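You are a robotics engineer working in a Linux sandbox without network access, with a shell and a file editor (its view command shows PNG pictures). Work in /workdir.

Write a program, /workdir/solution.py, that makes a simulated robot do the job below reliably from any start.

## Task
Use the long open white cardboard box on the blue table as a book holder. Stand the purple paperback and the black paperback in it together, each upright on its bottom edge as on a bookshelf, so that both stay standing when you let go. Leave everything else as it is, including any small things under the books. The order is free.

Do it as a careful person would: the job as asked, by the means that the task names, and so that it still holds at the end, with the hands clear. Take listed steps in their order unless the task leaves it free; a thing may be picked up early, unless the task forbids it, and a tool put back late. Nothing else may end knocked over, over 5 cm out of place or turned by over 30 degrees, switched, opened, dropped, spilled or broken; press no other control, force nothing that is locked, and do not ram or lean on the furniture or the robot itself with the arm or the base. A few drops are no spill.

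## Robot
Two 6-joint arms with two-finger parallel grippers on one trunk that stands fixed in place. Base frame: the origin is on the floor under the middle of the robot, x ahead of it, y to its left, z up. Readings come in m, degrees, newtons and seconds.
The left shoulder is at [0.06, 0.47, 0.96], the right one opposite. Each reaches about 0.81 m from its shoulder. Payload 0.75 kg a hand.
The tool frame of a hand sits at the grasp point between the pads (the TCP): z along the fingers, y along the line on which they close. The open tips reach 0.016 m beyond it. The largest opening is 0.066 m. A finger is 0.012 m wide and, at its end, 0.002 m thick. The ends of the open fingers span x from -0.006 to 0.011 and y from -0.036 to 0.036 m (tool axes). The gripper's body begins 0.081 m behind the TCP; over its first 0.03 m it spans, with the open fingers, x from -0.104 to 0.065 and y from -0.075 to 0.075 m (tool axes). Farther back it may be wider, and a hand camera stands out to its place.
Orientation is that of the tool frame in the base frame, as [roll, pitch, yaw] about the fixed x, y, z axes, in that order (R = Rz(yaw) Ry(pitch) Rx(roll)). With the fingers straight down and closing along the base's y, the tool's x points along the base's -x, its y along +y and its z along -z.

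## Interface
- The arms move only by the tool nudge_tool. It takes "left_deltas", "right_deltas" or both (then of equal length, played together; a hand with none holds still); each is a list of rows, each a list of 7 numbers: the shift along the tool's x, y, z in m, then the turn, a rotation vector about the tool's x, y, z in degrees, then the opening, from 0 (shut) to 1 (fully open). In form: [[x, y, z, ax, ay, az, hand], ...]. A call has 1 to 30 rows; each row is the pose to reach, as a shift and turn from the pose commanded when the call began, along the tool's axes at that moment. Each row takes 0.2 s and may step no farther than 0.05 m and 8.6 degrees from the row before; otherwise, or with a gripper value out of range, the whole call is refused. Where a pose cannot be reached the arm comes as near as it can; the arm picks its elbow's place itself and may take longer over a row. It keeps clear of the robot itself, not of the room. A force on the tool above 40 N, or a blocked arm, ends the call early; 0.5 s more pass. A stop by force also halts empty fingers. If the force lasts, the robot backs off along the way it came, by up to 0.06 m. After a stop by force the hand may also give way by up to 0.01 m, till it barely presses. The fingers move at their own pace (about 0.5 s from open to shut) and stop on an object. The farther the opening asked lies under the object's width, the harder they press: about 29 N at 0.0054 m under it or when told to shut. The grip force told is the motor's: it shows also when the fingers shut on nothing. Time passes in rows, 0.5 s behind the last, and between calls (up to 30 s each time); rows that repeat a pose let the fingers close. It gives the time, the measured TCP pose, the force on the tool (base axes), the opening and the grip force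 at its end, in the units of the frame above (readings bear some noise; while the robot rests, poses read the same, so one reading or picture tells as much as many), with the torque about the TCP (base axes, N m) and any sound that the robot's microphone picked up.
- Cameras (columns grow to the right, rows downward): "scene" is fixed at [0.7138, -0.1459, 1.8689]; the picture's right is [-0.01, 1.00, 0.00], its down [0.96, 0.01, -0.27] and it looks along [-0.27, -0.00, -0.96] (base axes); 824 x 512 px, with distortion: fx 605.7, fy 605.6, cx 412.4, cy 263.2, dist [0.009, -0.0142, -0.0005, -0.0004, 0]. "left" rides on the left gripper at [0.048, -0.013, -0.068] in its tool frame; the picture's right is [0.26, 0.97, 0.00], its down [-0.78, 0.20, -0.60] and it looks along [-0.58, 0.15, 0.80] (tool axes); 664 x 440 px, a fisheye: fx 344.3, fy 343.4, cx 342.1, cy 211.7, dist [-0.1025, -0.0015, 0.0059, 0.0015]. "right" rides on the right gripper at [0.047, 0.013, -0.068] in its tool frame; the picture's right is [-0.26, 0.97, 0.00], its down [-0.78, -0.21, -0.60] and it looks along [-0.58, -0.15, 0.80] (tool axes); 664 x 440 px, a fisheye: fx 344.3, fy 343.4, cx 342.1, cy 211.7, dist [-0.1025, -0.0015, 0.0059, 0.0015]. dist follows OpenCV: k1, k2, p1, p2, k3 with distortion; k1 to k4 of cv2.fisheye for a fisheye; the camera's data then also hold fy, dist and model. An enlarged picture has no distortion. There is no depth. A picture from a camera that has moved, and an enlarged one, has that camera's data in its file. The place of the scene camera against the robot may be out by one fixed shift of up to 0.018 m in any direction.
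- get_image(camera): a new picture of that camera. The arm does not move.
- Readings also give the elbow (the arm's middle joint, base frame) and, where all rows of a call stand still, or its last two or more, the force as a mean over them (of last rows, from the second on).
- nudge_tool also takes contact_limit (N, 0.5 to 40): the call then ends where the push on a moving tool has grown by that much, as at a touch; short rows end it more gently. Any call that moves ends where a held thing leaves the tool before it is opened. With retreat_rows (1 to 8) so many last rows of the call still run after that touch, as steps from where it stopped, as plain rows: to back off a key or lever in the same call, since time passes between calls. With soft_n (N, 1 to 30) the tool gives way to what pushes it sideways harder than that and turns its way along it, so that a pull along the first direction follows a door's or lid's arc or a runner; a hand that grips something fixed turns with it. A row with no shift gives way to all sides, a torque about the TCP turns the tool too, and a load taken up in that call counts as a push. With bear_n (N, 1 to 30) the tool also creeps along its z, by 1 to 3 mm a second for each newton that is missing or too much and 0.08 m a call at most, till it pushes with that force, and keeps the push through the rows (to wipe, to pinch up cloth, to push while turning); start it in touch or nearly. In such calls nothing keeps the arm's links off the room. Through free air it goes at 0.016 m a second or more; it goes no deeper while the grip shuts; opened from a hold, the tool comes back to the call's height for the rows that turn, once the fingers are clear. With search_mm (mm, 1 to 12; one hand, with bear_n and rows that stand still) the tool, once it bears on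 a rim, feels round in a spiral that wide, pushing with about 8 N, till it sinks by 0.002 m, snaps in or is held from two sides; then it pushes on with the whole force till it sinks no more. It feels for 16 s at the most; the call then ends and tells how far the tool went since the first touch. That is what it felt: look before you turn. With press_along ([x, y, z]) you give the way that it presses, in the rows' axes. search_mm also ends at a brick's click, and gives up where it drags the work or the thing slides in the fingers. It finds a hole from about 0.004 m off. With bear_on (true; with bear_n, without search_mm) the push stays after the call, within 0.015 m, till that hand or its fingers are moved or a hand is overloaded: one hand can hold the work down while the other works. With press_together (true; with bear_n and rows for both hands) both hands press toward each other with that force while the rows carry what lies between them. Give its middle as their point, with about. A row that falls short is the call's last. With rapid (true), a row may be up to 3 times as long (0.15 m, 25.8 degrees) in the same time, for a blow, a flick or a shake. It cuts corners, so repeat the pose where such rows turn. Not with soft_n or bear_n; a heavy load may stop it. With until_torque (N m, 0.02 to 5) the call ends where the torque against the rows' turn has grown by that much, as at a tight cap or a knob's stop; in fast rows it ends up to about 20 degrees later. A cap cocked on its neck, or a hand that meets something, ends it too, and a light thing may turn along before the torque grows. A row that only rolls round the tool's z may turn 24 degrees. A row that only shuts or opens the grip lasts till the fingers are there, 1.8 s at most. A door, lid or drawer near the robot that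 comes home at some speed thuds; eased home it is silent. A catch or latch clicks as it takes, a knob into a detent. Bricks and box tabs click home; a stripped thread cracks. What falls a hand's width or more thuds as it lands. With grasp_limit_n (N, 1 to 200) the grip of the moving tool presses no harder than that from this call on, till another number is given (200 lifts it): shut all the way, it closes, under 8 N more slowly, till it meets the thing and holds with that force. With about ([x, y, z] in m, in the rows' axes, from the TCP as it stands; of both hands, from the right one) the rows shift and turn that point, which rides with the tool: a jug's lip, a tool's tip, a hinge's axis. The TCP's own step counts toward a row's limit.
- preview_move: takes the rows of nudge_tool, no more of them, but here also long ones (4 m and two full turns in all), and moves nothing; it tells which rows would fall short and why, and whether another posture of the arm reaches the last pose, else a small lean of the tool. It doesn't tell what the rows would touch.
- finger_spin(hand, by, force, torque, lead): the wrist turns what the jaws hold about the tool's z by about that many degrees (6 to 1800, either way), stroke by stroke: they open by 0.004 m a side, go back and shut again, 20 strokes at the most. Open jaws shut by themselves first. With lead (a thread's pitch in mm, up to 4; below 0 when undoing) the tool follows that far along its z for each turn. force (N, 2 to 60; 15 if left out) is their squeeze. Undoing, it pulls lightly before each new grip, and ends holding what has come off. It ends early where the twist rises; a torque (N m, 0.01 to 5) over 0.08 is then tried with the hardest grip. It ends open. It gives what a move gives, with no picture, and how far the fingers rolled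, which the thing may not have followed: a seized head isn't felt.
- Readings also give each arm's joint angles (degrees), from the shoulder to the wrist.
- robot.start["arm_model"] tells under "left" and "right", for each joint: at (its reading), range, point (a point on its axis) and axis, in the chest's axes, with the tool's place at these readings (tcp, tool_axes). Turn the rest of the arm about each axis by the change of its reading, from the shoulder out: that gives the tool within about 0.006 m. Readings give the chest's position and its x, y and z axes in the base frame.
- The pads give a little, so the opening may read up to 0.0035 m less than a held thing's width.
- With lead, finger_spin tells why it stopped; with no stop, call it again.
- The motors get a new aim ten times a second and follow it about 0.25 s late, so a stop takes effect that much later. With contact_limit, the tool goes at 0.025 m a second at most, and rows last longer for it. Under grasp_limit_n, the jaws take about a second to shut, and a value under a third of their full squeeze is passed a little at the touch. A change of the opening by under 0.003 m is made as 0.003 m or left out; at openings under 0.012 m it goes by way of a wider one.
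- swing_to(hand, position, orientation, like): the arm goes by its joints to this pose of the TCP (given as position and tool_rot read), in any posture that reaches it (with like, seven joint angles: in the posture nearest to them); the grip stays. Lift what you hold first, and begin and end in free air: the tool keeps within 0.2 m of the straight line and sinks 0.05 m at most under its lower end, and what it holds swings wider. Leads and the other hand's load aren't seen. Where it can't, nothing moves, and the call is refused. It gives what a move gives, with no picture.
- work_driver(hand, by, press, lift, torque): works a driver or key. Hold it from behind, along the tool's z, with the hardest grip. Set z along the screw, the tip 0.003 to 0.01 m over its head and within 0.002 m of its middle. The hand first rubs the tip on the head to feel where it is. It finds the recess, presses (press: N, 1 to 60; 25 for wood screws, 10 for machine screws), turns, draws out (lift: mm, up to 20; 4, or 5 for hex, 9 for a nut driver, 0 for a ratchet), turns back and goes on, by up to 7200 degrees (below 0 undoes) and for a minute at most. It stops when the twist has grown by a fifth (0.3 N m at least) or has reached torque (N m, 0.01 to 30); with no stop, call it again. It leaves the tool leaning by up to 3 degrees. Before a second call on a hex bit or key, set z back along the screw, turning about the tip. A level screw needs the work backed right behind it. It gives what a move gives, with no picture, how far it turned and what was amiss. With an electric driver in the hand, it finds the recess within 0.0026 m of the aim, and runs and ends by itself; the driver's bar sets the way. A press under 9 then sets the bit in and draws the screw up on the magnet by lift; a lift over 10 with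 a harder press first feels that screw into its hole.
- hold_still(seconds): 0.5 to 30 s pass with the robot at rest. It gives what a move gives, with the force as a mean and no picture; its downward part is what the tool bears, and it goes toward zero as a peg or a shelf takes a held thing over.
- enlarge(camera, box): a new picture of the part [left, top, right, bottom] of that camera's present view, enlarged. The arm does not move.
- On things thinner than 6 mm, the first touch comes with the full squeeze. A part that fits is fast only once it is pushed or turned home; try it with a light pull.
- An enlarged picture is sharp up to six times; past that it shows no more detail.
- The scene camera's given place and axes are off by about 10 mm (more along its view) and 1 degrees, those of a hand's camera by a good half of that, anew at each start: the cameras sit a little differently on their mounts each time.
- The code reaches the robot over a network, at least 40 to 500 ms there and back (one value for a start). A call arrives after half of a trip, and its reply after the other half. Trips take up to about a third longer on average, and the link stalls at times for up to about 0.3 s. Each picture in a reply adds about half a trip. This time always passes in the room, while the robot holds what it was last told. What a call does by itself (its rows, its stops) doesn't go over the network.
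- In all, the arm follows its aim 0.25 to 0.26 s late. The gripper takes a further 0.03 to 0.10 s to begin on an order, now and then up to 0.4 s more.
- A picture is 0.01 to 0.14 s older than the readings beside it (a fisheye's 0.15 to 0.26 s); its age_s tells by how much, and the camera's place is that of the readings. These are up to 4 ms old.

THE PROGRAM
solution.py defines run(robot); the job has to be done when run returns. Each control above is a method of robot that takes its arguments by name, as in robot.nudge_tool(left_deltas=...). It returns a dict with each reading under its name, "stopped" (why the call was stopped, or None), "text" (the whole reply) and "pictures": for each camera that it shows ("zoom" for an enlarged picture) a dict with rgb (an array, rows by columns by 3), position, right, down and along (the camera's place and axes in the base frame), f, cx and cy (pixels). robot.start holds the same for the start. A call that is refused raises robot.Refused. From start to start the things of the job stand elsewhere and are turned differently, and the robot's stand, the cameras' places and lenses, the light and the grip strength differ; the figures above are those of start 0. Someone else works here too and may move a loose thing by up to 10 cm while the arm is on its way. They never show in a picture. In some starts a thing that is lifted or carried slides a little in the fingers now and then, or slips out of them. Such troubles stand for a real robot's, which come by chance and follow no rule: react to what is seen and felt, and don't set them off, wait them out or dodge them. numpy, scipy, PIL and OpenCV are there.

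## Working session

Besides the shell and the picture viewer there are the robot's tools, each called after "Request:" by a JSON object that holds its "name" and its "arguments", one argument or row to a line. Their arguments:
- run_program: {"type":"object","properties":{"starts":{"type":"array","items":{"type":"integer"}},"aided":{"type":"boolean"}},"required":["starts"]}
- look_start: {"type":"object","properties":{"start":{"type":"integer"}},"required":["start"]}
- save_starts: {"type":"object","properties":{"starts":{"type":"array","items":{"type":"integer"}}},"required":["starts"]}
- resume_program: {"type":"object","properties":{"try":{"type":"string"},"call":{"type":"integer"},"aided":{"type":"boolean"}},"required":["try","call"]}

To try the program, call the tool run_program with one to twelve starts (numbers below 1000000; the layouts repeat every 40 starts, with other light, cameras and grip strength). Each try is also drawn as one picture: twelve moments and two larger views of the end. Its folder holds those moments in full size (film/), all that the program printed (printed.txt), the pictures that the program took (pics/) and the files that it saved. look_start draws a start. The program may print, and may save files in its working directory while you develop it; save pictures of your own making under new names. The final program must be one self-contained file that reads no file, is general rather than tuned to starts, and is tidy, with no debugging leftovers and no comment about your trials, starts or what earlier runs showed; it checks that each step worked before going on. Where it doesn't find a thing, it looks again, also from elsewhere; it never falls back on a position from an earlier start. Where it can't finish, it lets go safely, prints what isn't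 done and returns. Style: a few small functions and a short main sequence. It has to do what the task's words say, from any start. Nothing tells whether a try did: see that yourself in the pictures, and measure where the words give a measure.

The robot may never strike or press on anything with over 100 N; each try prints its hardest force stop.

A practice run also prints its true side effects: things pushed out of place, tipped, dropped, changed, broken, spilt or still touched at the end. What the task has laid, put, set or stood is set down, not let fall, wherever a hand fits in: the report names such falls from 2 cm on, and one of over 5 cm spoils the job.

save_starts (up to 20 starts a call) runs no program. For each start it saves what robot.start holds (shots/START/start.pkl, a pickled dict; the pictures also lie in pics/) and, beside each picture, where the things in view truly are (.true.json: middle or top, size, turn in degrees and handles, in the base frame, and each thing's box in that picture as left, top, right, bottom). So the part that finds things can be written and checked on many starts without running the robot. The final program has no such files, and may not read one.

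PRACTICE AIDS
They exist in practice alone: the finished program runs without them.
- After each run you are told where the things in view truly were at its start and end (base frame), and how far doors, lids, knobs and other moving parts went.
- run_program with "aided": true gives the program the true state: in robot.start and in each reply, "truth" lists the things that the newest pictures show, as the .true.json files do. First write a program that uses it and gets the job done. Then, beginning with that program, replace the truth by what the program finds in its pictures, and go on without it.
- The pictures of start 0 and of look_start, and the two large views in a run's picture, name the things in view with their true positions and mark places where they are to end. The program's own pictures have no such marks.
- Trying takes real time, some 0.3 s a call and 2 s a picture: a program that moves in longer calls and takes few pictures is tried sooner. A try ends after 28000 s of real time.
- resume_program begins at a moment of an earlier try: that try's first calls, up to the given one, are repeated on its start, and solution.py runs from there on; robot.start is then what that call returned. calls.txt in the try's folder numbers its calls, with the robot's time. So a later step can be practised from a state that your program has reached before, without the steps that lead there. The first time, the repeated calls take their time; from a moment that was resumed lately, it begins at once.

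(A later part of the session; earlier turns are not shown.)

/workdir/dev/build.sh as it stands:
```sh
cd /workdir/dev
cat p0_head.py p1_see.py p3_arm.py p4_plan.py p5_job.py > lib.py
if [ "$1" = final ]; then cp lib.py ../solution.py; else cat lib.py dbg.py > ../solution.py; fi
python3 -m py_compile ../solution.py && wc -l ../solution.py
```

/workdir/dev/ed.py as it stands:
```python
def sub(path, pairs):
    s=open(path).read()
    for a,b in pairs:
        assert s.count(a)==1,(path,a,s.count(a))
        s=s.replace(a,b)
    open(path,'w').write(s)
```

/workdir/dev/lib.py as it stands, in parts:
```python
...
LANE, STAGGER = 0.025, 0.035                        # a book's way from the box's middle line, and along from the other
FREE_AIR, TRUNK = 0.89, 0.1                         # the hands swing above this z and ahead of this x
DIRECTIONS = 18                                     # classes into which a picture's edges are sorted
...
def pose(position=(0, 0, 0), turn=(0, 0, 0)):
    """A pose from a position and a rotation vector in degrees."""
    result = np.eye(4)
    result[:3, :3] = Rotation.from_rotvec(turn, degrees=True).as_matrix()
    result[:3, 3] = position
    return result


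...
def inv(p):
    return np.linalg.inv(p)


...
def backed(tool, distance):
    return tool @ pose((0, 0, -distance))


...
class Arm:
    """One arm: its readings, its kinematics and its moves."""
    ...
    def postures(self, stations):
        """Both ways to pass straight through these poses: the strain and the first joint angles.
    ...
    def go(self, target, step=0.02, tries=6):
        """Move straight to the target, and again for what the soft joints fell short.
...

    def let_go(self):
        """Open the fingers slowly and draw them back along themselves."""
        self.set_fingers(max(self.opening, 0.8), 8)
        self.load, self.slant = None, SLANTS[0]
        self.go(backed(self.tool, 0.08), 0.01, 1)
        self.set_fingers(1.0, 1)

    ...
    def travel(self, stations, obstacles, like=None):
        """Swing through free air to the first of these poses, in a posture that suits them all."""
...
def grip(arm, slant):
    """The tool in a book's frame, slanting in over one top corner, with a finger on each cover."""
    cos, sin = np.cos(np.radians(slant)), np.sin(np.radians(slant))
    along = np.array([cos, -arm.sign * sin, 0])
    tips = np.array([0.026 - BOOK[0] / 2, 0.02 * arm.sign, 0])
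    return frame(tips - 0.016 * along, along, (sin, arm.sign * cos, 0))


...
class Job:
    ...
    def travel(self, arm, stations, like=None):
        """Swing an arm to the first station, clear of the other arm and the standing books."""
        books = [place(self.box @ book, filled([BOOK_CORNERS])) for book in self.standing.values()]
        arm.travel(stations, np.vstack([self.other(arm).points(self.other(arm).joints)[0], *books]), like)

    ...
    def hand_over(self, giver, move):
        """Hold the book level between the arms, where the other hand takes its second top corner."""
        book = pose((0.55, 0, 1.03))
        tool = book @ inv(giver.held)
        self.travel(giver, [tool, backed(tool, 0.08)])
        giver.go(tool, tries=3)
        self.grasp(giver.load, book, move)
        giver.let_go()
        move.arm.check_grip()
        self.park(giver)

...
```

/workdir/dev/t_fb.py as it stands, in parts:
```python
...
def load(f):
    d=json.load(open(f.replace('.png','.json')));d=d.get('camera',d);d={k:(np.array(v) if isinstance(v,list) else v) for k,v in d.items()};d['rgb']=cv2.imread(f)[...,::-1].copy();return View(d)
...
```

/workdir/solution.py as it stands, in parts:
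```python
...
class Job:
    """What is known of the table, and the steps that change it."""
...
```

```bash
cd /workdir/dev; cat p1_see.py; cat dbg.py
```

```text
# ---------------------------------------------------------------- pictures

class View:
    """A picture together with its camera."""

    def __init__(self, picture, correction=np.eye(4)):
        self.data = picture
        self.rgb = picture["rgb"]
        self.camera = frame(picture["position"], picture["along"], picture["right"]) @ correction
        self.hidden = np.zeros(self.rgb.shape[:2], np.uint8)

    def pixels(self, points):
        """Where points of the base frame lie in the picture."""
        x, y, z = np.moveaxis(place(inv(self.camera), points), -1, 0)
        k = self.data.get("dist")
        if self.data.get("model") == "fisheye":
            radius = np.hypot(x, y) + 1e-9
            angle = np.minimum(np.arctan2(radius, z), 1.4)
            scale = angle * np.polyval([k[3], k[2], k[1], k[0], 1], angle ** 2) / radius
        else:
            scale = 1 / np.maximum(z, 1e-3)
            if k is not None:
                r2 = np.minimum((x * x + y * y) * scale ** 2, 1.5)
                scale = scale * np.polyval([k[4], k[1], k[0], 1], r2)
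        f = self.data["f"]
        return np.stack([f * x * scale + self.data["cx"],
                         self.data.get("fy", f) * y * scale + self.data["cy"]], -1)

    def shows(self, pixels):
        """Which pixels lie inside the picture and are not hidden by the robot."""
        height, width = self.hidden.shape
        column = np.clip(pixels[..., 0], 0, width - 1).astype(int)
        row = np.clip(pixels[..., 1], 0, height - 1).astype(int)
        inside = (column > 2) & (column < width - 3) & (row > 2) & (row < height - 3)
        return inside & (self.hidden[row, column] == 0)

    def hide(self, corners):
        """Mark the outline of a convex part of the robot as hiding what is behind it."""
        first, second = np.triu_indices(len(corners), 1)
        points = np.linspace(corners[first], corners[second], 7).reshape(-1, 3)
        points = points[place(inv(self.camera), points)[:, 2] > 0.004]
        if len(points) > 2:
            outline = cv2.convexHull(np.clip(self.pixels(points), -3000, 3000).astype(np.int32))
            cv2.fillConvexPoly(self.hidden, outline, 1)

    def nearest_edges(self):
        """For each direction and pixel, the nearest point of a straight edge that faces that way."""
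        points, angles = edge_points(self.rgb)
        tables = []
        for angle in np.arange(DIRECTIONS) * np.pi / DIRECTIONS:
            chosen = points[self.shows(points) & (np.abs(np.sin(angles - angle)) < 0.21)]
            exact = np.full((*self.hidden.shape, 2), -1e3, np.float32)
            exact[tuple(chosen.round().astype(int).T[::-1])] = chosen
            nearest = distance_transform_edt(exact[..., 0] < 0, return_distances=False, return_indices=True)
            tables.append(exact[tuple(nearest)])
        return np.array(tables)


def edge_points(rgb):
    """Points on the straight edges of a picture, and the angles of their normals."""
    image = cv2.GaussianBlur((rgb.astype(np.float32) / 255 + 0.02) ** 0.6, (0, 0), 1.1)
    gx, gy = (cv2.Sobel(image, cv2.CV_32F, *d, scale=0.125) for d in ((1, 0), (0, 1)))
    strength = np.sqrt((gx * gx + gy * gy).sum(2))
    xx, yy, xy = (cv2.GaussianBlur((a * b).sum(2), (0, 0), 2.5) for a, b in ((gx, gx), (gy, gy), (gx, gy)))
    straightness = np.hypot(xx - yy, 2 * xy) / (xx + yy + 1e-12)
    row, column = np.nonzero((strength > max(0.008, 2.5 * np.median(strength))) & (straightness > 0.8))
    angle = 0.5 * np.arctan2(2 * xy, xx - yy)[row, column]
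    points, normals = np.column_stack([column, row]), np.column_stack([np.cos(angle), np.sin(angle)])
    before, here, after = (map_coordinates(strength, (points + s * normals).T[::-1], order=1, mode="nearest")
                           for s in (-1, 0, 1))
    peak = (here > before) & (here >= after)
    offset = 0.5 * (before - after)[peak] / (before + after - 2 * here)[peak]
    return points[peak] + offset[:, None] * normals[peak], angle[peak]


def rays_of(view, pixels):
    """Unit rays, in the base frame, through pixels of a picture without fisheye."""
    data = view.data
    matrix = np.array([[data["f"], 0, data["cx"]], [0, data.get("fy", data["f"]), data["cy"]], [0, 0, 1]])
    flat = cv2.undistortPoints(pixels.reshape(-1, 1, 2).astype(float), matrix, data.get("dist"))[:, 0]
    rays = np.column_stack([flat, np.ones(len(flat))]) @ view.camera[:3, :3].T
    return rays / np.linalg.norm(rays, axis=1, keepdims=True)


def levelling(view):
    """The small turn of a camera that makes the room's straight lines run level and square."""
    grey = cv2.cvtColor(view.rgb, cv2.COLOR_RGB2GRAY)
    lines = cv2.createLineSegmentDetector(cv2.LSD_REFINE_STD, 1.0, 0.6, 1.0).detect(grey)[0].reshape(-1, 2, 2)
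    lengths = np.linalg.norm(lines[:, 0] - lines[:, 1], axis=1)
    lines, lengths = lines[lengths > 25], lengths[lengths > 25]
    planes = np.cross(rays_of(view, lines[:, 0]), rays_of(view, lines[:, 1]))
    planes /= np.linalg.norm(planes, axis=1, keepdims=True)
    doubts = 0.05 + 10 / lengths
    turn = np.zeros(3)
    for slack in (3, 2, 1.5, 1, 0.7, 0.5, 0.3, 0.2, 0.1, 0, 0, 0):
        turned = planes @ pose(turn=turn)[:3, :3].T
        axes = np.eye(3)[np.abs(turned[:, :2]).argmin(1)]
        errors, slopes = np.degrees((turned * axes).sum(1)), np.cross(turned, axes)
        weighted = slopes.T * (1 + (errors / (2 * doubts + slack)) ** 2) ** -2 / doubts ** 2
        turn -= np.linalg.solve(weighted @ slopes + np.eye(3), weighted @ errors + turn)
    return pose(turn=turn)[:3, :3]


# ---------------------------------------------------------------- shapes and their fit

def outline(segments, spacing):
    """Sample (start, end, normal, normal) edges: points, steps and both faces' normals."""
    rows = []
    for start, end, *normals in np.array(segments, float):
        length = np.linalg.norm(end - start)
        count = max(4, int(length / spacing))
        for share in np.linspace(0.002 / length, 1 - 0.002 / length, 2 * count + 1)[1::2]:
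            rows.append([start + share * (end - start), (end - start) / count, *normals])
    return np.array(rows).transpose(1, 0, 2)


def cuboid_edges(size):
    for along in range(3):
        a, b, c = np.roll(np.eye(3), -along, axis=0)
        for first, second in itertools.product((b, -b), (c, -c)):
            yield (first + second - a) * size / 2, (first + second + a) * size / 2, first, second


def level_rectangle(x0, x1, y0, y1, z):
    corners = [(x0, y0, z), (x1, y0, z), (x1, y1, z), (x0, y1, z)]
    return [(corners[i - 1], corners[i], UP, UP) for i in range(4)]


BOOK_SHAPE = outline([*cuboid_edges(BOOK), *level_rectangle(*COVER_PICTURE, BOOK[2] / 2)], 0.006)
SPINE_BANDS = outline([(BOOK * (-0.48, -0.5, z), BOOK * (0.48, -0.5, z), (0, -1, 0), (0, -1, 0))
                       for z in (-0.35, 0.35)], 0.006)
FORE_EDGE = BOOK * [(share, 0.5, z) for share in np.linspace(-0.48, 0.48, 24) for z in (-0.26, 0.26)]
BOX_SHAPE = outline([*level_rectangle(-BOX[0] / 2, BOX[0] / 2, -BOX[1] / 2, BOX[1] / 2, BOX[2]),
                     *((a, b, n, n) for a, b, _, _ in level_rectangle(-0.116, 0.116, -0.059, 0.059, 0)
                       for n in [np.sign(np.add(a, b))])], 0.005)
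BOX_INSIDE = BOX_SHAPE[0, ::3] * (0.96, 0.92, 1)
PAGES = np.stack([row for share in np.linspace(-0.46, 0.46, 12) for z in (-0.3, 0.3)
                  for row in ((BOOK * (-0.5, share, z), (-1, 0, 0)), (BOOK * (share, 0.5, z), (0, 1, 0)))], 1)
FINGER_EDGES = np.array([[(-4.5, 34.8, 16), (7.5, 34.8, 16)], [(-3.6, 35, 14), (-25.3, 40.8, -47)],
                         [(7.9, 37.5, 14.5), (16, 55, -25.6)], [(4.7, 38.3, -20), (9.5, 41.3, -46.5)]]) / 1000
FINGERS_SHAPE = outline([(*edge * (1, sign, 1), (1, 0, 0), -UP) for edge in FINGER_EDGES for sign in (1, -1)], 0.002)


def moved(guess, steps):
    """Poses reached from guess by steps (shift in m, turn in degrees) in its own axes."""
    result = np.tile(np.eye(4), (len(steps), 1, 1))
    result[:, :3, :3] = Rotation.from_rotvec(steps[:, 3:], degrees=True).as_matrix()
    result[:, :3, 3] = steps[:, :3]
    return guess @ result


def match(view, shape, poses):
    """Pair a shape's edge points, for many poses, with the picture's edges.

    Gives each point's offset from its partner across the edge and its whole distance (pixels),
    the offset's slope with the pose, and the visible length of edge that the point stands for.
    """
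    points, strides, first, second = shape
    world = place(poses, points)
    pixels = view.pixels(world)
    slopes = np.stack([view.pixels(world + 1e-4 * poses[:, None, :3, i]) - pixels for i in range(3)], -1) * 1e4
    tangents = np.einsum("hnij,nj->hni", slopes, strides)
    lengths = np.linalg.norm(tangents, axis=-1)
    normals = tangents[..., ::-1] * (1, -1) / (lengths[..., None] + 1e-9)
    rays = (view.camera[:3, 3] - world) @ poses[:, :3, :3]
    ranges = np.linalg.norm(rays, axis=-1)
    facing = np.maximum((rays * first).sum(-1), (rays * second).sum(-1)) / ranges
    seen = (facing > np.where((first == second).all(-1), np.minimum(0.6 * ranges, 0.3), 0.02)) & view.shows(pixels)
    direction = (np.arctan2(normals[..., 1], normals[..., 0]) * DIRECTIONS / np.pi).round().astype(int) % DIRECTIONS
    column, row = np.moveaxis(pixels.round().astype(int) * seen[..., None], -1, 0)
    gaps = view.nearest_edges[direction, row, column] - pixels
    by_shift = np.einsum("hni,hnij->hnj", normals, slopes)
    slopes = np.concatenate([by_shift, np.radians(np.cross(points, by_shift))], -1)
    return (gaps * normals).sum(-1), np.linalg.norm(gaps, axis=-1), slopes, seen * lengths


Fit = collections.namedtuple("Fit", "pose share doubt")


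def doubt_of(shift, turn):
    """The covariance of a pose that is unsure by so many m along and degrees about its own axes."""
    return np.diag(np.concatenate([shift * np.ones(3), turn * np.ones(3)]) ** 2)


def fit(view, shape, guess, doubt, tolerance=1.5, starts=1000, colour=None):
    """The pose near guess at which a shape's edges lie on the picture's edges.

    Many starts are refined and thinned out; gives the best, the share of its edges that
    were found and the doubt left. colour tells for many poses how well the picture's colours suit them.
    """
    random = np.random.default_rng(0)
    steps, boldness = random.multivariate_normal(np.zeros(6), doubt, starts), random.uniform(0.15, 1, (starts, 1))
    steps[0], trust = 0, inv(doubt)
    shape = shape[:, match(view, shape, moved(guess, steps[:50]))[3].any(0)]
    for reach, keep in ((18, 1), (12, 0.5), (8, 0.6), (6, 1), (4, 0.5), (3, 1), (2, 0.4), (0, 1), (0, 1), (0, 0)):
        poses = moved(guess, steps)
        offsets, distances, slopes, lengths = match(view, shape, poses)
        within = tolerance * np.maximum(reach * boldness, 1.5)
        weights = lengths * (distances < 1.5 * within + 2) * np.exp(-(offsets / within) ** 2) / (5 * within ** 2)
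        weighted = slopes.transpose(0, 2, 1) * weights[:, None]
        normal, pull = weighted @ slopes + trust, (weighted @ offsets[..., None])[..., 0] - steps @ trust
        slack = tolerance * max(1, reach / 4)
        hits = lengths * (distances < 2 * slack + 2) * np.exp(-0.5 * (offsets / slack) ** 2)
        share = hits.sum(1) / (lengths.sum(1) + 40) * (colour(poses) if colour else 1)
        best = np.argsort(0.005 * (steps @ trust * steps).sum(1) - share)[:max(1, int(keep * len(steps)))]
        steps, boldness = (steps + np.linalg.solve(normal, pull[..., None])[..., 0])[best], boldness[best]
    return Fit(moved(guess, steps)[0], share[best[0]], inv(normal[best[0]]))


def in_sight(view, points, parts):
    """Which points none of these convex parts hides from the camera."""
    rays = np.linspace(points, view.camera[:3, 3], 250)[1:]
    return sum((Delaunay(part).find_simplex(rays) >= 0 for part in parts), np.zeros(rays.shape[:2])).max(0) == 0


def unhidden(view, shape, guess, parts):
    """The part of a shape that these convex parts leave in sight."""
    return shape[:, in_sight(view, place(guess, shape[0]), parts)]


def tint(view, image, points):
    """A test of poses: how bright the image is where these points of the thing lie."""
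    def test(poses):
        pixels = view.pixels(place(poses, points))
        values = map_coordinates(image, np.moveaxis(pixels, -1, 0)[::-1], order=0, mode="nearest")
        return np.average(values, 1, view.shows(pixels) + 1e-6) ** 2
    return test


def fit_box(view, guess, doubt, parts=(), starts=1000):
    """The box in a picture; no table may show through it."""
    not_table = 1 - colours(cv2.GaussianBlur(view.rgb, (0, 0), 1) / 255)[0]
    shape = unhidden(view, BOX_SHAPE, guess, parts)
    return fit(view, shape, guess, doubt, 1.5, starts, tint(view, not_table, BOX_INSIDE))


def fit_close(view, name, guess, doubt, starts):
    """A book seen from near by. From the side its spine has to be dark and its pages pale.

    Its short edges count for more, since they alone tell where it lies along its length.
    """
    shape = np.hstack([BOOK_SHAPE, SPINE_BANDS] if name == "black" else [BOOK_SHAPE])
    shape[1] *= (1, 2.5, 2.5)
    _, side, height = place(inv(guess), view.camera[:3, 3])
    image = cv2.blur(view.rgb, (3, 3)) / np.percentile(view.rgb[..., 1], 80)
    suits = np.clip((image.min(2) - 0.2) / 0.15 if side > 0 else (0.85 - image.max(2)) / 0.25, 0, 1)
    colour = tint(view, suits, FORE_EDGE * (1, np.sign(side), 1))
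    return fit(view, shape, guess, doubt, 2.5, starts, colour if height < 0.11 else None)


def fit_upright(view, guess, doubt, parts=()):
    """An upright book seen from above, where the pale edges of its pages show."""
    pale = np.clip(2.5 * view.rgb.min(2) / np.percentile(view.rgb[..., 1], 99) - 0.3, 0, 1)
    points, normals = PAGES
    toward = place(inv(guess), view.camera[:3, 3]) - points
    pages = points[((toward * normals).sum(1) > 0.15) & in_sight(view, place(guess, points), parts)]
    if len(pages) < 6:
        return Fit(guess, 0.0, doubt)
    return fit(view, unhidden(view, BOOK_SHAPE, guess, parts), guess, doubt, colour=tint(view, pale, pages))


# ---------------------------------------------------------------- finding things on the table

MAP_STEP, MAP_CELLS, MAP_MIDDLE = 0.003, 400, np.array([0.55, 0.0])


def map_points(cells, angle):
    """Base x, y of cells (row, column) of a map of the table turned by angle."""
    turn = pose(turn=(0, 0, angle))[:2, :2]
    return MAP_MIDDLE + (np.asarray(cells) - (MAP_CELLS - 1) / 2) * MAP_STEP @ turn.T


def table_map(view, height):
    """The picture seen from straight above at that height, and which cells it covers."""
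    flat = map_points(np.moveaxis(np.indices((MAP_CELLS, MAP_CELLS)), 0, -1), 0)
    pixels = view.pixels(np.dstack([flat, np.full(flat.shape[:2], height)])).astype(np.float32)
    smooth = cv2.GaussianBlur(view.rgb, (0, 0), 0.8).astype(np.float32) / 255
    return cv2.remap(smooth, pixels, None, cv2.INTER_LINEAR), view.shows(pixels).astype(np.float32)


def colours(image):
    """How blue, purple and bright each cell is, from 0 to 1."""
    red, green, blue = np.moveaxis(image, -1, 0) + 0.02
    is_blue = np.clip((blue / red - 1.6) / 0.5, 0, 1)
    is_purple = np.clip((np.minimum(red, blue) / green - 1.1) / 0.15, 0, 1)
    return is_blue, is_purple, np.clip((green / np.percentile(green, 90) - 0.3) / 0.3, 0, 1)


def table_top(image):
    """Which cells lie within the outline of the blue table."""
    blue = cv2.morphologyEx((colours(image)[0] > 0.5).astype(np.uint8), cv2.MORPH_OPEN, np.ones((11, 11)))
    return blue.any() and cv2.fillConvexPoly(blue, cv2.convexHull(cv2.findNonZero(blue)), 1) > 0


def rectangles(image, covered, size, inside, count=12):
    """The best places (merit, x, y, heading) on the table for a rectangle with edges round it and that filling."""
    length, width = (np.asarray(size[:2]) / MAP_STEP / 2).round().astype(int)
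    layers = np.dstack([(image + 0.02) ** 0.6, covered, inside, colours(image)[0]])
    merits, angles = np.full(covered.shape, -9.0, np.float32), np.zeros(covered.shape)
    for angle in range(-90, 90, 3):
        turning = cv2.getRotationMatrix2D([(MAP_CELLS - 1) / 2] * 2, angle, 1)
        turned = cv2.warpAffine(layers, turning, covered.shape)
        known, filling, is_blue = np.moveaxis(turned[..., 3:], -1, 0)
        merit = cv2.blur(np.where(known > 0.99, filling, 0.3), (2 * width - 5, 2 * length - 5))
        for axis, offset, window in ((0, length, (2 * width, 1)), (1, width, (1, 2 * length))):
            step = np.linalg.norm(np.gradient(turned[..., :3], axis=axis), axis=2)
            step = cv2.dilate(np.minimum(step / 0.06, 1), np.ones((3, 3)))
            step, beside = (cv2.blur(np.where(known > 0.99, a, 0.3), window) for a in (step, is_blue))
            for sign in (1, -1):
                merit += 0.25 * np.roll(step, sign * offset, axis) + 0.1 * np.roll(beside, sign * (offset + 9), axis)
        merit = cv2.warpAffine(merit, turning, covered.shape, flags=cv2.INTER_LINEAR | cv2.WARP_INVERSE_MAP)
        angles[merit > merits] = angle
        merits = np.maximum(merit, merits)
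    found, merits = [], np.where(table_top(image), merits, -9)
    while len(found) < count and merits.max() > 0:
        cell = np.unravel_index(merits.argmax(), merits.shape)
        found.append((merits[cell], *map_points(cell, 0), -angles[cell]))
        cv2.circle(merits, (int(cell[1]), int(cell[0])), 14, -9, -1)
    return found


# ---- development only
import pickle as _pk, sys as _sys, traceback as _tb
np.set_printoptions(suppress=True, linewidth=220, precision=3)
_LOG=[];_ST={'truth':None,'n':0,'readings':None}
def _tr(truth):
    return ' '.join('%s%s y%d t%d f%.3f'%(t['name'][:3],np.array(t['centre']),t['yaw'],t['tilt'],t['foot_top_z'][0]) for t in (truth or []) if t['name'] in('paperback','tissue box'))
class _Spy:
    def __init__(s,robot): s._r=robot;s.start=robot.start;s.Refused=robot.Refused
    def __getattr__(s,name):
        f=getattr(s._r,name)
        def g(**kw):
            try: r=f(**kw);_ST['n']+=1
            except s.Refused as e: print('REFUSED after #%d'%_ST['n'],e,np.round(kw.get('like',0)));print('refused after',_ST['n'],file=_ST['out']);raise
            if r.get('pictures'):
                _ST['truth']=r.get('truth')
                for p in r['pictures'].values(): p['call']=_ST['n']
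                print('#%d %s %s'%(_ST['n'],kw.get('camera'),_tr(r.get('truth'))))
            else:
                k=kw.get('hand') or ('left' if 'left_deltas' in kw else 'right');_ST['readings']={a:b for a,b in r.items() if a not in('text','pictures')}
                who='<'.join(x.name for x in _tb.extract_stack()[-6:-2][::-1])
                extra=[l for l in r['text'].split('\n') if not l.startswith(('time_s','left_','right_','chest')) and 'joints allow' not in l and l.strip()]
                print('   #%d t%.0f %s %s p%s q%s F%s w%.4f %s %s'%(_ST['n'],r['time_s'],k[0],who,np.array(r[k+'_position']),np.round(np.delete(r[k+'_joint angles'],2)).astype(int),np.round(r[k+'_ft_force']).astype(int),r[k+'_gripper_width'],r['stopped'] or '',extra or ''))
            return r
        return g
_fit=fit
def fit(view,shape,guess,spread,*a,**kw):
    res=_fit(view,shape,guess,spread,*a,**kw);p,share=res[:2]
    st=[x.name for x in _tb.extract_stack()];who='<'.join([x for x in st if x!='fit_close'][-2:-4:-1])
    if 'find_box' in st or 'find_book' in st or (who=='fit_box<check_box' and share>0.55): return res
    d=inv(guess)@p;kind='fing' if shape is FINGERS_SHAPE else 'box' if shape[0][:,2].max()>0.05 else 'book'
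    ax=p[:3,0] if abs(p[2,0])>0.7 else p[:3,2]
    print('      fit %s %s share %.2f n%d at %s h%.1f lean(y,z) %s step %s %s'%(who,kind,share,shape.shape[1],p[:3,3],heading(p[:,1] if abs(p[2,0])>0.7 else p[:,0]),np.degrees(p[2,1:3] if abs(p[2,0])>0.7 else p[2,:2]).round(1),(d[:3,3]*1000).round(),turn_of(d).round(1)))
    _LOG.append(dict(who=who,kind=kind,data={k:v for k,v in view.data.items() if k!='rgb'},jpg=cv2.imencode('.png',view.rgb)[1] if not _LOG or _LOG[-1]['data'].get('call')!=view.data.get('call') else None,camera=view.camera.copy(),hidden=np.packbits(view.hidden),shape=shape,guess=guess,spread=spread,pose=p,share=share,truth=_ST['truth'],readings=_ST['readings']))
    return res
def _wrap(owner,name,show):
    f=getattr(owner,name)
    def g(*a,**kw):
        r=f(*a,**kw);show(r,*a);return r
    setattr(owner,name,g)
_wrap(Job,'plan',lambda r,job:print('PLAN',r[0],r[1].take.arm.side,r[1].take.slant,r[1].stand.arm.side,r[1].stand.slant,np.array(r[1].stand.slot),round(r[1].cost,2)))
_wrap(Job,'survey',lambda r,job:print('SURVEY box',job.box[:3,3],round(heading(job.box[:,0])),{k:(v[:3,3],round(heading(v[:,0]))) for k,v in job.lying.items()},{k:v[:3,3] for k,v in job.standing.items()}))
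def _seen(r,w,*a):
    T=_ST['truth'] or [];tb=[t for t in T if t['name']=='tissue box'];est=inv(w.box)@r;msg=''
    if tb: _ST['tb']=tb[0]
    bs=[t for t in T if t['name']=='paperback']
    if bs and 'tb' in _ST:
        tbox=pose((*_ST['tb']['centre'][:2],0.72),(0,0,_ST['tb']['yaw']))
        if tbox[:3,0]@w.box[:3,0]<0: tbox=tbox@pose(turn=(0,0,180))
        t=min(bs,key=lambda t:np.linalg.norm(place(inv(tbox),np.array(t['centre']))-est[:3,3]))
        msg='err %s true tilt %d foot %.0f'%(((est[:3,3]-place(inv(tbox),np.array(t['centre'])))*1000).round(),t['tilt'],(t['foot_top_z'][0]-.723)*1000)
    print('SEEN #%d at %s lean %s %s'%(_ST['n'],(est[:3,3]*1000).round(),np.degrees(est[2,1:3]).round(1),msg))
_wrap(Watch,'see',_seen)
_draw=Job.draw_back
def _d(job):
    print('TROUBLE #%d'%_ST['n'],_sys.exc_info()[1]);print('TROUBLE #%d'%_ST['n'],str(_sys.exc_info()[1])[:130],'<'.join(x.name for x in _tb.extract_tb(_sys.exc_info()[2])[:0:-1]),file=_ST['out']);job.robot.get_image(camera='scene');_draw(job)
Job.draw_back=_d
_run=run
def run(robot):
    out=_ST['out']=_sys.stdout;_sys.stdout=f=open('trace.txt','w')
    try: _run(_Spy(robot))
    except Exception as e: _tb.print_exc(file=f);print(repr(e)[:200],'<'.join(x.name for x in _tb.extract_tb(e.__traceback__)[::-1]),file=out)
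    f.close();print(*open('trace.txt').read().split('\n')[-3:-1],file=out);_sys.stdout=out
    _pk.dump(_LOG,open('log.pkl','wb'))
```

```bash
cd /workdir/dev; cat tr.sh; sh tr.sh 027 96 140 160 200; cat > t_back.py <<'E'
from lib import *
class R: Refused=Exception
for side in ('left','right'):
    a=Arm(R,side,{})
    for sl in (45,60,75,90,110):
        tool=pose((0.55,0,1.03))@grip(a,sl)
        print(side,sl,[[round(float(s),2) for s,q in a.postures([tool,backed(tool,b)])] for b in (0.08,0.12,0.14)])
E
python3 t_back.py
```

```text
# usage: tr.sh RUN START FROM TO
d=$(printf "/workdir/runs/%03d_start%s" $1 $2)
awk -v a=$3 -v b=$4 '{ if (match($0,/^ *#[0-9]+/)) { n=substr($0,RSTART,RLENGTH); gsub(/[ #]/,"",n); n+=0 } if (n>=a && n<=b) print }' $d/trace.txt | sed 's/<run//g; s/shift<go</go</; s/  */ /g; s/\[ /[/g; s/ \]/]/g; s/lean(y,z)/lean/; s/ book share//' | cut -c1-${5:-190}
left 45 [[1.31, 0.1], [1.31, 0.11], [1.31, 0.12]]
left 60 [[0.12, 0.12], [0.12, 0.12], [0.12, 0.12]]
left 75 [[0.1, 0.1], [0.1, 0.1], [0.09, 0.09]]
left 90 [[0.07, 0.07], [0.07, 0.07], [0.06, 0.06]]
left 110 [[0.76, 0.59], [0.76, 0.79], [0.78, 0.89]]
right 45 [[1.31, 0.1], [1.31, 0.11], [1.31, 0.12]]
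right 60 [[0.12, 0.12], [0.12, 0.12], [0.12, 0.12]]
right 75 [[0.1, 0.1], [0.1, 0.1], [0.09, 0.09]]
right 90 [[0.07, 0.07], [0.07, 0.07], [0.06, 0.06]]
right 110 [[0.76, 0.59], [0.76, 0.79], [0.78, 0.89]]awk: fatal: cannot open file `/workdir/runs/023_start96/trace.txt' for reading: No such file or directory
```

```bash
cd /workdir/dev; sh tr.sh 27 96 140 160 200; grep -n REFUSED ../runs/027*/trace.txt | cut -c1-260
```

```text
#140 right 
 fit see_close<grasp 0.90 n312 at [0.57 -0.051 1.022] h-9.1 lean [-3.7 5.8] step [0. -2. -1.] [-0.4 0. 0.]
 #141 t214 r set_fingers<grasp<hand_over<advance p[0.491 -0.066 1.028] q[47 20 108 -161 36 82] F[4 2 2] w0.0221 
 #142 t216 l set_fingers<let_go<hand_over<advance p[0.477 0.031 1.033] q[40 24 103 -32 -42 -65] F[-2 1 -5] w0.0527 
 #143 t219 l go<let_go<hand_over p[0.44 0.1 1.035] q[35 13 120 -35 -50 -66] F[10 -10 -5] w0.0527 
 #144 t220 l set_fingers<let_go<hand_over<advance p[0.439 0.1 1.036] q[35 13 121 -34 -50 -66] F[10 -7 -4] w0.0657 
 #145 t221 l swing<travel<travel<park p[0.537 0.223 1.012] q[24 9 117 -28 -20 -57] F[-1 0 -10] w0.0657 
 #146 t223 l swing<travel<travel<park p[0.56 0.368 1.02] q[13 2 112 -21 10 -48] F[-1 1 -9] w0.0657 
 #147 t224 l swing<travel<travel<park p[0.51 0.487 1.035] q[2 -4 108 -14 40 -40] F[0 0 -9] w0.0657 
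 #148 t226 l swing<travel<travel<park p[0.414 0.551 1.064] q[-9 -11 103 -7 70 -30] F[2 0 -10] w0.0657 
 #149 t227 l swing<travel<travel<park p[0.303 0.561 1.11] q[-20 -17 98 0 100 -21] F[1 -1 -10] w0.0657 
 #150 t229 r swing<travel<travel<park p[0.536 -0.176 0.988] q[35 14 111 -140 16 50] F[15 10 -4] w0.0216 
REFUSED after #150 it found no way there; nothing moved [21. 6. 0. 114. -116. -9. 14.]
 #151 t231 r swing<travel<travel<park p[0.527 -0.196 0.964] q[30 13 110 -130 -1 48] F[5 7 -2] w0.0216 
 #152 t232 r swing<travel<travel<park p[0.509 -0.225 0.984] q[22 7 113 -115 -18 29] F[17 9 0] w0.0216 
 #153 t234 r swing<travel<travel<park p[0.487 -0.258 0.989] q[16 3 118 -107 -28 11] F[17 5 0] w0.0216 
 #154 t235 r swing<travel<travel<park p[0.466 -0.288 0.987] q[9 0 124 -100 -36 -6] F[18 4 0] w0.0216 
 #155 t236 r swing<travel<travel<park p[0.446 -0.317 0.984] q[2 -2 130 -94 -44 -24] F[17 2 -1] w0.0216 
 #156 t237 r swing<travel<travel<park p[0.433 -0.351 0.988] q[-7 -3 136 -84 -55 -42] F[17 -1 -1] w0.0216 
 #157 t238 r swing<travel<travel<park p[0.445 -0.41 1.026] q[-18 1 139 -70 -73 -52] F[3 0 6] w0.0216 
#158 scene 
#159 scene 
 fit fit_upright<check_standing 0.80 n142 at [0.58 -0.007 0.809] h40.1 lean [0.2 0.3] step [2. 3. 1.] [-0.3 -0.1 0.1]
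SURVEY box [0.546 -0.009 0.72] 38 {'black': (array([0.553, 0.218, 0.801]), -4)} {'purple': array([0.025, -0.019, 0.091])}
PLAN black right 45 right 45 [-0.01 0.029 1.] 0.2
 #160 t243 l swing<travel<travel<stand p[0.401 0.491 1.072] q[-10 -3 92 11 92 -47] F[-13 -1 -7] w0.0657 
../runs/027_start155/trace.txt:210:REFUSED after #140 it found no way there; nothing moved [ 13.   8.   0.  82. -16.  18.  -5.]
../runs/027_start155/trace.txt:238:REFUSED after #162 it found no way there; nothing moved [  1. -23.   0. 100.  55.   4. 155.]
../runs/027_start96/trace.txt:237:REFUSED after #150 it found no way there; nothing moved [  21.    6.    0.  114. -116.   -9.   14.]
```

```bash
cd /workdir/dev; cat t_route.py; python3 - <<'E'
import json,glob,collections
H=collections.defaultdict(list)
fs=glob.glob('/workdir/shots/*/pics/*scene*.true.json')
print(len(fs)); 
d=json.load(open(fs[0])); print(str(d)[:900])
E
```

```text
import re,glob,sys,time,pickle
import lib,lib_old
import numpy as np
from scipy.spatial import cKDTree
class R: Refused=Exception
cases=[]
for d in sorted(glob.glob('/workdir/runs/019*')+glob.glob('/workdir/runs/020*')):
    sl={};last={};load={};cur=None
    for l in open(d+'/trace.txt'):
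        m=re.match(r'PLAN \w+ (\w)\w+ (\d+) (\w)\w+ (\d+)',l)
        if m: sl[m[3]]=int(m[4]);sl[m[1]]=int(m[2])
        m=re.match(r'\s+#(\d+) t\d+ (\w) (\S+) p\[(.*?)\] q\[(.*?)\].* w([\d.]+)',l)
        if not m:
            if l.startswith('#'): cur=None
            continue
        q=np.array(m[5].split(),float);k=m[2];load[k]=float(m[6])<0.03
        if m[3].startswith('swing'):
            o='l' if k=='r' else 'r'
            if (cur is None or cur['k']!=k) and k in last and o in last:
                cur=dict(d=d[-12:],n=m[1],k=k,start=last[k],other=last[o],load=load[k],oload=load[o],sl=dict(sl),who=m[3].split('<')[-1]);cases.append(cur)
            if cur and cur['k']==k: cur['goal']=q
        else: cur=None
        last[k]=q
def mk(L,k,load,sl):
    a=L.Arm(R,'left' if k=='l' else 'right',{});a.load=load
    if load: a.held=L.inv(L.grip(a,sl[k]))
    return a
if __name__=='__main__':
  out=[]
  for c in cases:
    o='l' if c['k']=='r' else 'r'
    row=[]
    for L in (lib_old,lib):
        a=mk(L,c['k'],c['load'],c['sl']);ob=cKDTree(mk(L,o,c['oload'],c['sl']).points(c['other'])[0]);t=time.time()
        try: w=a.route(c['start'],c['goal'],ob)
        except L.Trouble: row+=[np.nan]*5;continue
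        r=mk(lib,c['k'],c['load'],c['sl']).rooms(w,ob).min(0)
        row+=[a.lever(w).max(),r[1]+0.1,r[3]+0.12,np.abs(np.diff(w,axis=0)).max(1).sum(),time.time()-t]
    out.append(row)
    if not (np.allclose(row[:3],row[5:8],atol=0.01)) : print(c['d'],c['n'],c['k'],c['who'],c['load'],c['sl'].get(c['k']),np.round(row[:5],3).tolist(),np.round(row[5:],3).tolist())
  out=np.array(out);print(len(out),np.isnan(out).sum(0),np.nanmax(out,0).round(3),np.nanmin(out,0).round(3))
40
{'time_s': 0.0, 'things': [{'name': 'paperback', 'centre': [0.551, -0.188, 0.799], 'size': [0.022, 0.112, 0.178], 'yaw': 88.0, 'tilt': 90, 'foot_top_z': [0.788, 0.81], 'box': [426, 348, 563, 460]}, {'name': 'tissue box', 'centre': [0.562, 0.077, 0.756], 'size': [0.232, 0.118, 0.072], 'yaw': -115.0, 'tilt': 0, 'foot_top_z': [0.72, 0.792], 'box': [373, 215, 453, 353]}, {'name': 'paperback', 'centre': [0.55, 0.307, 0.799], 'size': [0.022, 0.112, 0.178], 'yaw': 88.0, 'tilt': 90, 'foot_top_z': [0.788, 0.81], 'box': [284, 138, 398, 223]}, {'name': 'soap box', 'centre': [0.55, 0.3, 0.771], 'size': [0.092, 0.062, 0.034], 'yaw': -180.0, 'tilt': 0, 'foot_top_z': [0.754, 0.788], 'box': [330, 200, 367, 216]}, {'name': 'power bank', 'centre': [0.55, 0.3, 0.746], 'size': [0.068, 0.14, 0.016], 'yaw': -180.0, 'tilt': 0, 'foot_top_z': [0.738, 0.754], 'box': [335, 201, 377, 234]}, {'name': 'wallet', 'cent
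```

```bash
cd /workdir/dev; python3 - <<'E'
import json,glob,collections
H=collections.defaultdict(list)
for f in glob.glob('/workdir/shots/*/pics/*scene*.true.json'):
    for t in json.load(open(f))['things']:
        if 'foot_top_z' in t: H[t['name']].append(t['foot_top_z'][1])
for k,v in H.items(): print(k,len(v),min(v),max(v))
E
python3 t_near.py 027
```

```text
paperback 80 0.81 0.82
tissue box 40 0.792 0.792
soap box 39 0.754 0.788
power bank 37 0.754 0.754
wallet 34 0.738 0.738
z swing
   0.848 /027_start96 152 swing<travel<travel<park True
   0.851 /027_start96 151 swing<travel<travel<park True
   0.859 /027_start96 153 swing<travel<travel<park True
   0.862 027_start144 145 swing<travel<travel<stand True
x
   0.122 027_start102 114 swing<travel<travel<stand True
   0.122 027_start102 115 shift<go<stand<advance True
   0.130 /027_start91 154 swing<travel<travel<stand True
   0.130 /027_start91 155 shift<go<stand<advance True
other arm
   0.011 /027_start91 63 swing<travel<travel<park False
   0.015 027_start155 135 swing<travel<travel<park False
   0.020 027_start144 130 swing<travel<travel<park False
   0.030 /027_start90 126 swing<travel<travel<park False
own
   0.119 /027_start91 151 swing<travel<travel<stand True
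   0.120 /027_start96 42 swing<travel<travel<stand True
   0.120 /027_start96 43 swing<travel<travel<stand True
   0.122 /027_start91 152 swing<travel<travel<stand True
standing
   0.038 /027_start91 139 shift<go<take<advance True
   0.045 027_start155 121 shift<go<grasp<hand_over False
   0.045 027_start155 122 shift<go<grasp<hand_over False
   0.048 027_start103 112 shift<go<grasp<hand_over False
```

```bash
cd /workdir/dev; mkdir -p bak6; cp p0_head.py p1_see.py p3_arm.py p4_plan.py p5_job.py bak6/; cp lib.py lib_old.py
python3 - <<'E'
from ed import sub
sub('p3_arm.py',[('''    def let_go(self):''','''    def let_go(self, distance=0.08):'''),('self.go(backed(self.tool, 0.08), 0.01, 1)','self.go(backed(self.tool, distance), 0.01, 1)')])
sub('p5_job.py',[('''        book = pose((0.55, 0, 1.03))
        tool = book @ inv(giver.held)
        self.travel(giver, [tool, backed(tool, 0.08)])''','''        book, retreat = pose((0.55, 0, 1.03)), 0.12
        tool = book @ inv(giver.held)
        self.travel(giver, [tool, backed(tool, retreat)])'''),('        giver.let_go()\n','        giver.let_go(retreat)\n')])
sub('p0_head.py',[('FREE_AIR, TRUNK = 0.89, 0.1 ','FREE_AIR, TRUNK = 0.91, 0.1 ')])
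E
cat p0_head.py p1_see.py p3_arm.py p4_plan.py p5_job.py > lib.py
sed -e "s#glob.glob('/workdir/runs/019\*')+glob.glob('/workdir/runs/020\*')#glob.glob('/workdir/runs/019*')+glob.glob('/workdir/runs/020*')+glob.glob('/workdir/runs/027*')#" t_route.py > t_route2.py
timeout 560 python3 t_route2.py | tail -40 | cut -c1-200
```

```text
/019_start65 115 r stand True 60 [0.026, 0.082, 0.136, 155.962, 0.54] [0.03, 0.082, 0.15, 277.574, 0.491]
/019_start75 190 r stand True 75 [0.037, 0.13, 0.117, 242.168, 0.482] [0.035, 0.13, 0.149, 230.355, 0.464]
/020_start89 83 l stand True 75 [0.029, 0.13, 0.129, 199.805, 0.55] [0.027, 0.13, 0.15, 258.412, 0.542]
/020_start97 32 r park True 75 [0.032, 0.13, 0.15, 235.185, 0.515] [0.037, 0.107, 0.15, 249.837, 0.533]
/027_start96 150 r park True 45 [0.011, 0.13, 0.15, 140.86, 0.578] [0.027, 0.13, 0.15, 138.936, 0.549]
/027_start98 40 r stand True 75 [0.031, 0.13, 0.148, 174.606, 0.535] [0.034, 0.13, 0.117, 176.36, 0.5]
666 [0 0 0 0 0 0 0 0 0 0] [3.70000e-02 1.30000e-01 1.50000e-01 3.31263e+02 5.89000e-01 3.80000e-02
 1.30000e-01 1.50000e-01 3.40487e+02 5.91000e-01] [0.0e+00 2.4e-02 3.5e-02 1.0e+01 1.0e-03 0.0e+00 2.4e-02 3.5e-02 1.0e+01
 1.0e-03]
```

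```bash
cd /workdir/dev; cat tmp_force.py | head -40; cat sumr.sh; cat > tmp_shift.py <<'E'

# ---- development only: make the program's belief wrong, as if a thing had been moved
_F={'n':0}
def _off(lo,hi):
    a=_F['rng'].uniform(0,2*np.pi);d=_F['rng'].uniform(lo,hi)
    return pose((d*np.cos(a),d*np.sin(a),0))
def _note(what,o): print('FAULT #%d'%_ST['n'],what,o[:2,3]);print('FAULT #%d'%_ST['n'],what,o[:2,3].round(3),file=_ST['out'])
_init=Job.__init__
def _i(job,robot):
    _init(job,robot);seed=int(abs(robot.start['left_position'][0]*1e4+robot.start['right_position'][1]*1e5))
    _F['rng']=np.random.default_rng(seed);_F['book']=set();_F['box']=set();_F['job']=job
Job.__init__=_i
_sc=see_close
_take=Job.take
def _t(job,name,move):
    _F['looks']=0;_F['at']=None
    if name not in _F['book']:
        _F['book'].add(name)
        if len(_F['book'])==1:
            o=_off(0.04,0.1);_note('book before first look',o);job.lying[name]=o@job.lying[name]
        else: _F['at']=int(_F['rng'].integers(1,3))
    _take(job,name,move);_F['at']=None
Job.take=_t
def see_close(arm,name,guess,*a):
    r=_sc(arm,name,guess,*a);_F['looks']+=1
    if _F['at']==_F['looks']:
        _F['at']=None;o=_off(0.025,0.08);_note('book after look %d'%_F['looks'],o);r=o@r
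    return r
_stand=Job.stand
def _s(job,move):
    k=len(job.standing)
    if k not in _F['box']:
        _F['box'].add(k);o=_off(0.015,0.1);_note('box',o);job.box=o@job.box
    _stand(job,move)
Job.stand=_s
E
sh build.sh; cat tmp_shift.py >> ../solution.py; python3 -m py_compile ../solution.py
```

```text
# forced faults
_grasp=Job.grasp;_grip=grip;_F={'n':0}
def _mode(job):
    t=[t for t in job.robot.start['truth'] if t['name']=='tissue box'][0]
    return {78:'turn',-115:'turn2',96:'giveup',55:'giveup',9:'turn3'}.get(round(t['yaw']))
def _g(job,name,book,move):
    global grip
    m=_mode(job);_F['n']+=1
    d,sl={'turn':[(22,0),(-25,0.0)],'turn2':[(-20,0.008),(0,0),(14,0)],'turn3':[(-14,0.012),(30,0)]}.get(m,[]).__add__([(0,0)]*30)[_F['n']-1]
    grip=lambda a,s:pose((-sl,0,0))@_grip(a,s)
    try: _grasp(job,name,book,move._replace(slant=move.slant+d))
    finally: grip=_grip
    print('FORCED',m,move.slant,d,sl)
    move.arm.slant=move.slant;move.arm.held=inv(grip(move.arm,move.slant))
Job.grasp=_g
_stand=Job.stand
def _s(job,move):
    if _mode(job)=='giveup' and (job.box[0,0]**2<0.1 or job.standing):
        job.steps[move.arm.load]+=4;raise Trouble('forced')
    _stand(job,move)
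Job.stand=_s
# usage: sumr.sh RUN : per-start digest
for d in /workdir/runs/$(printf %03d $1)_start*; do echo "== $d"; grep -E "PLAN|TROUBLE|REFUSED" $d/trace.txt | cut -c1-150; done
1296 ../solution.py
```

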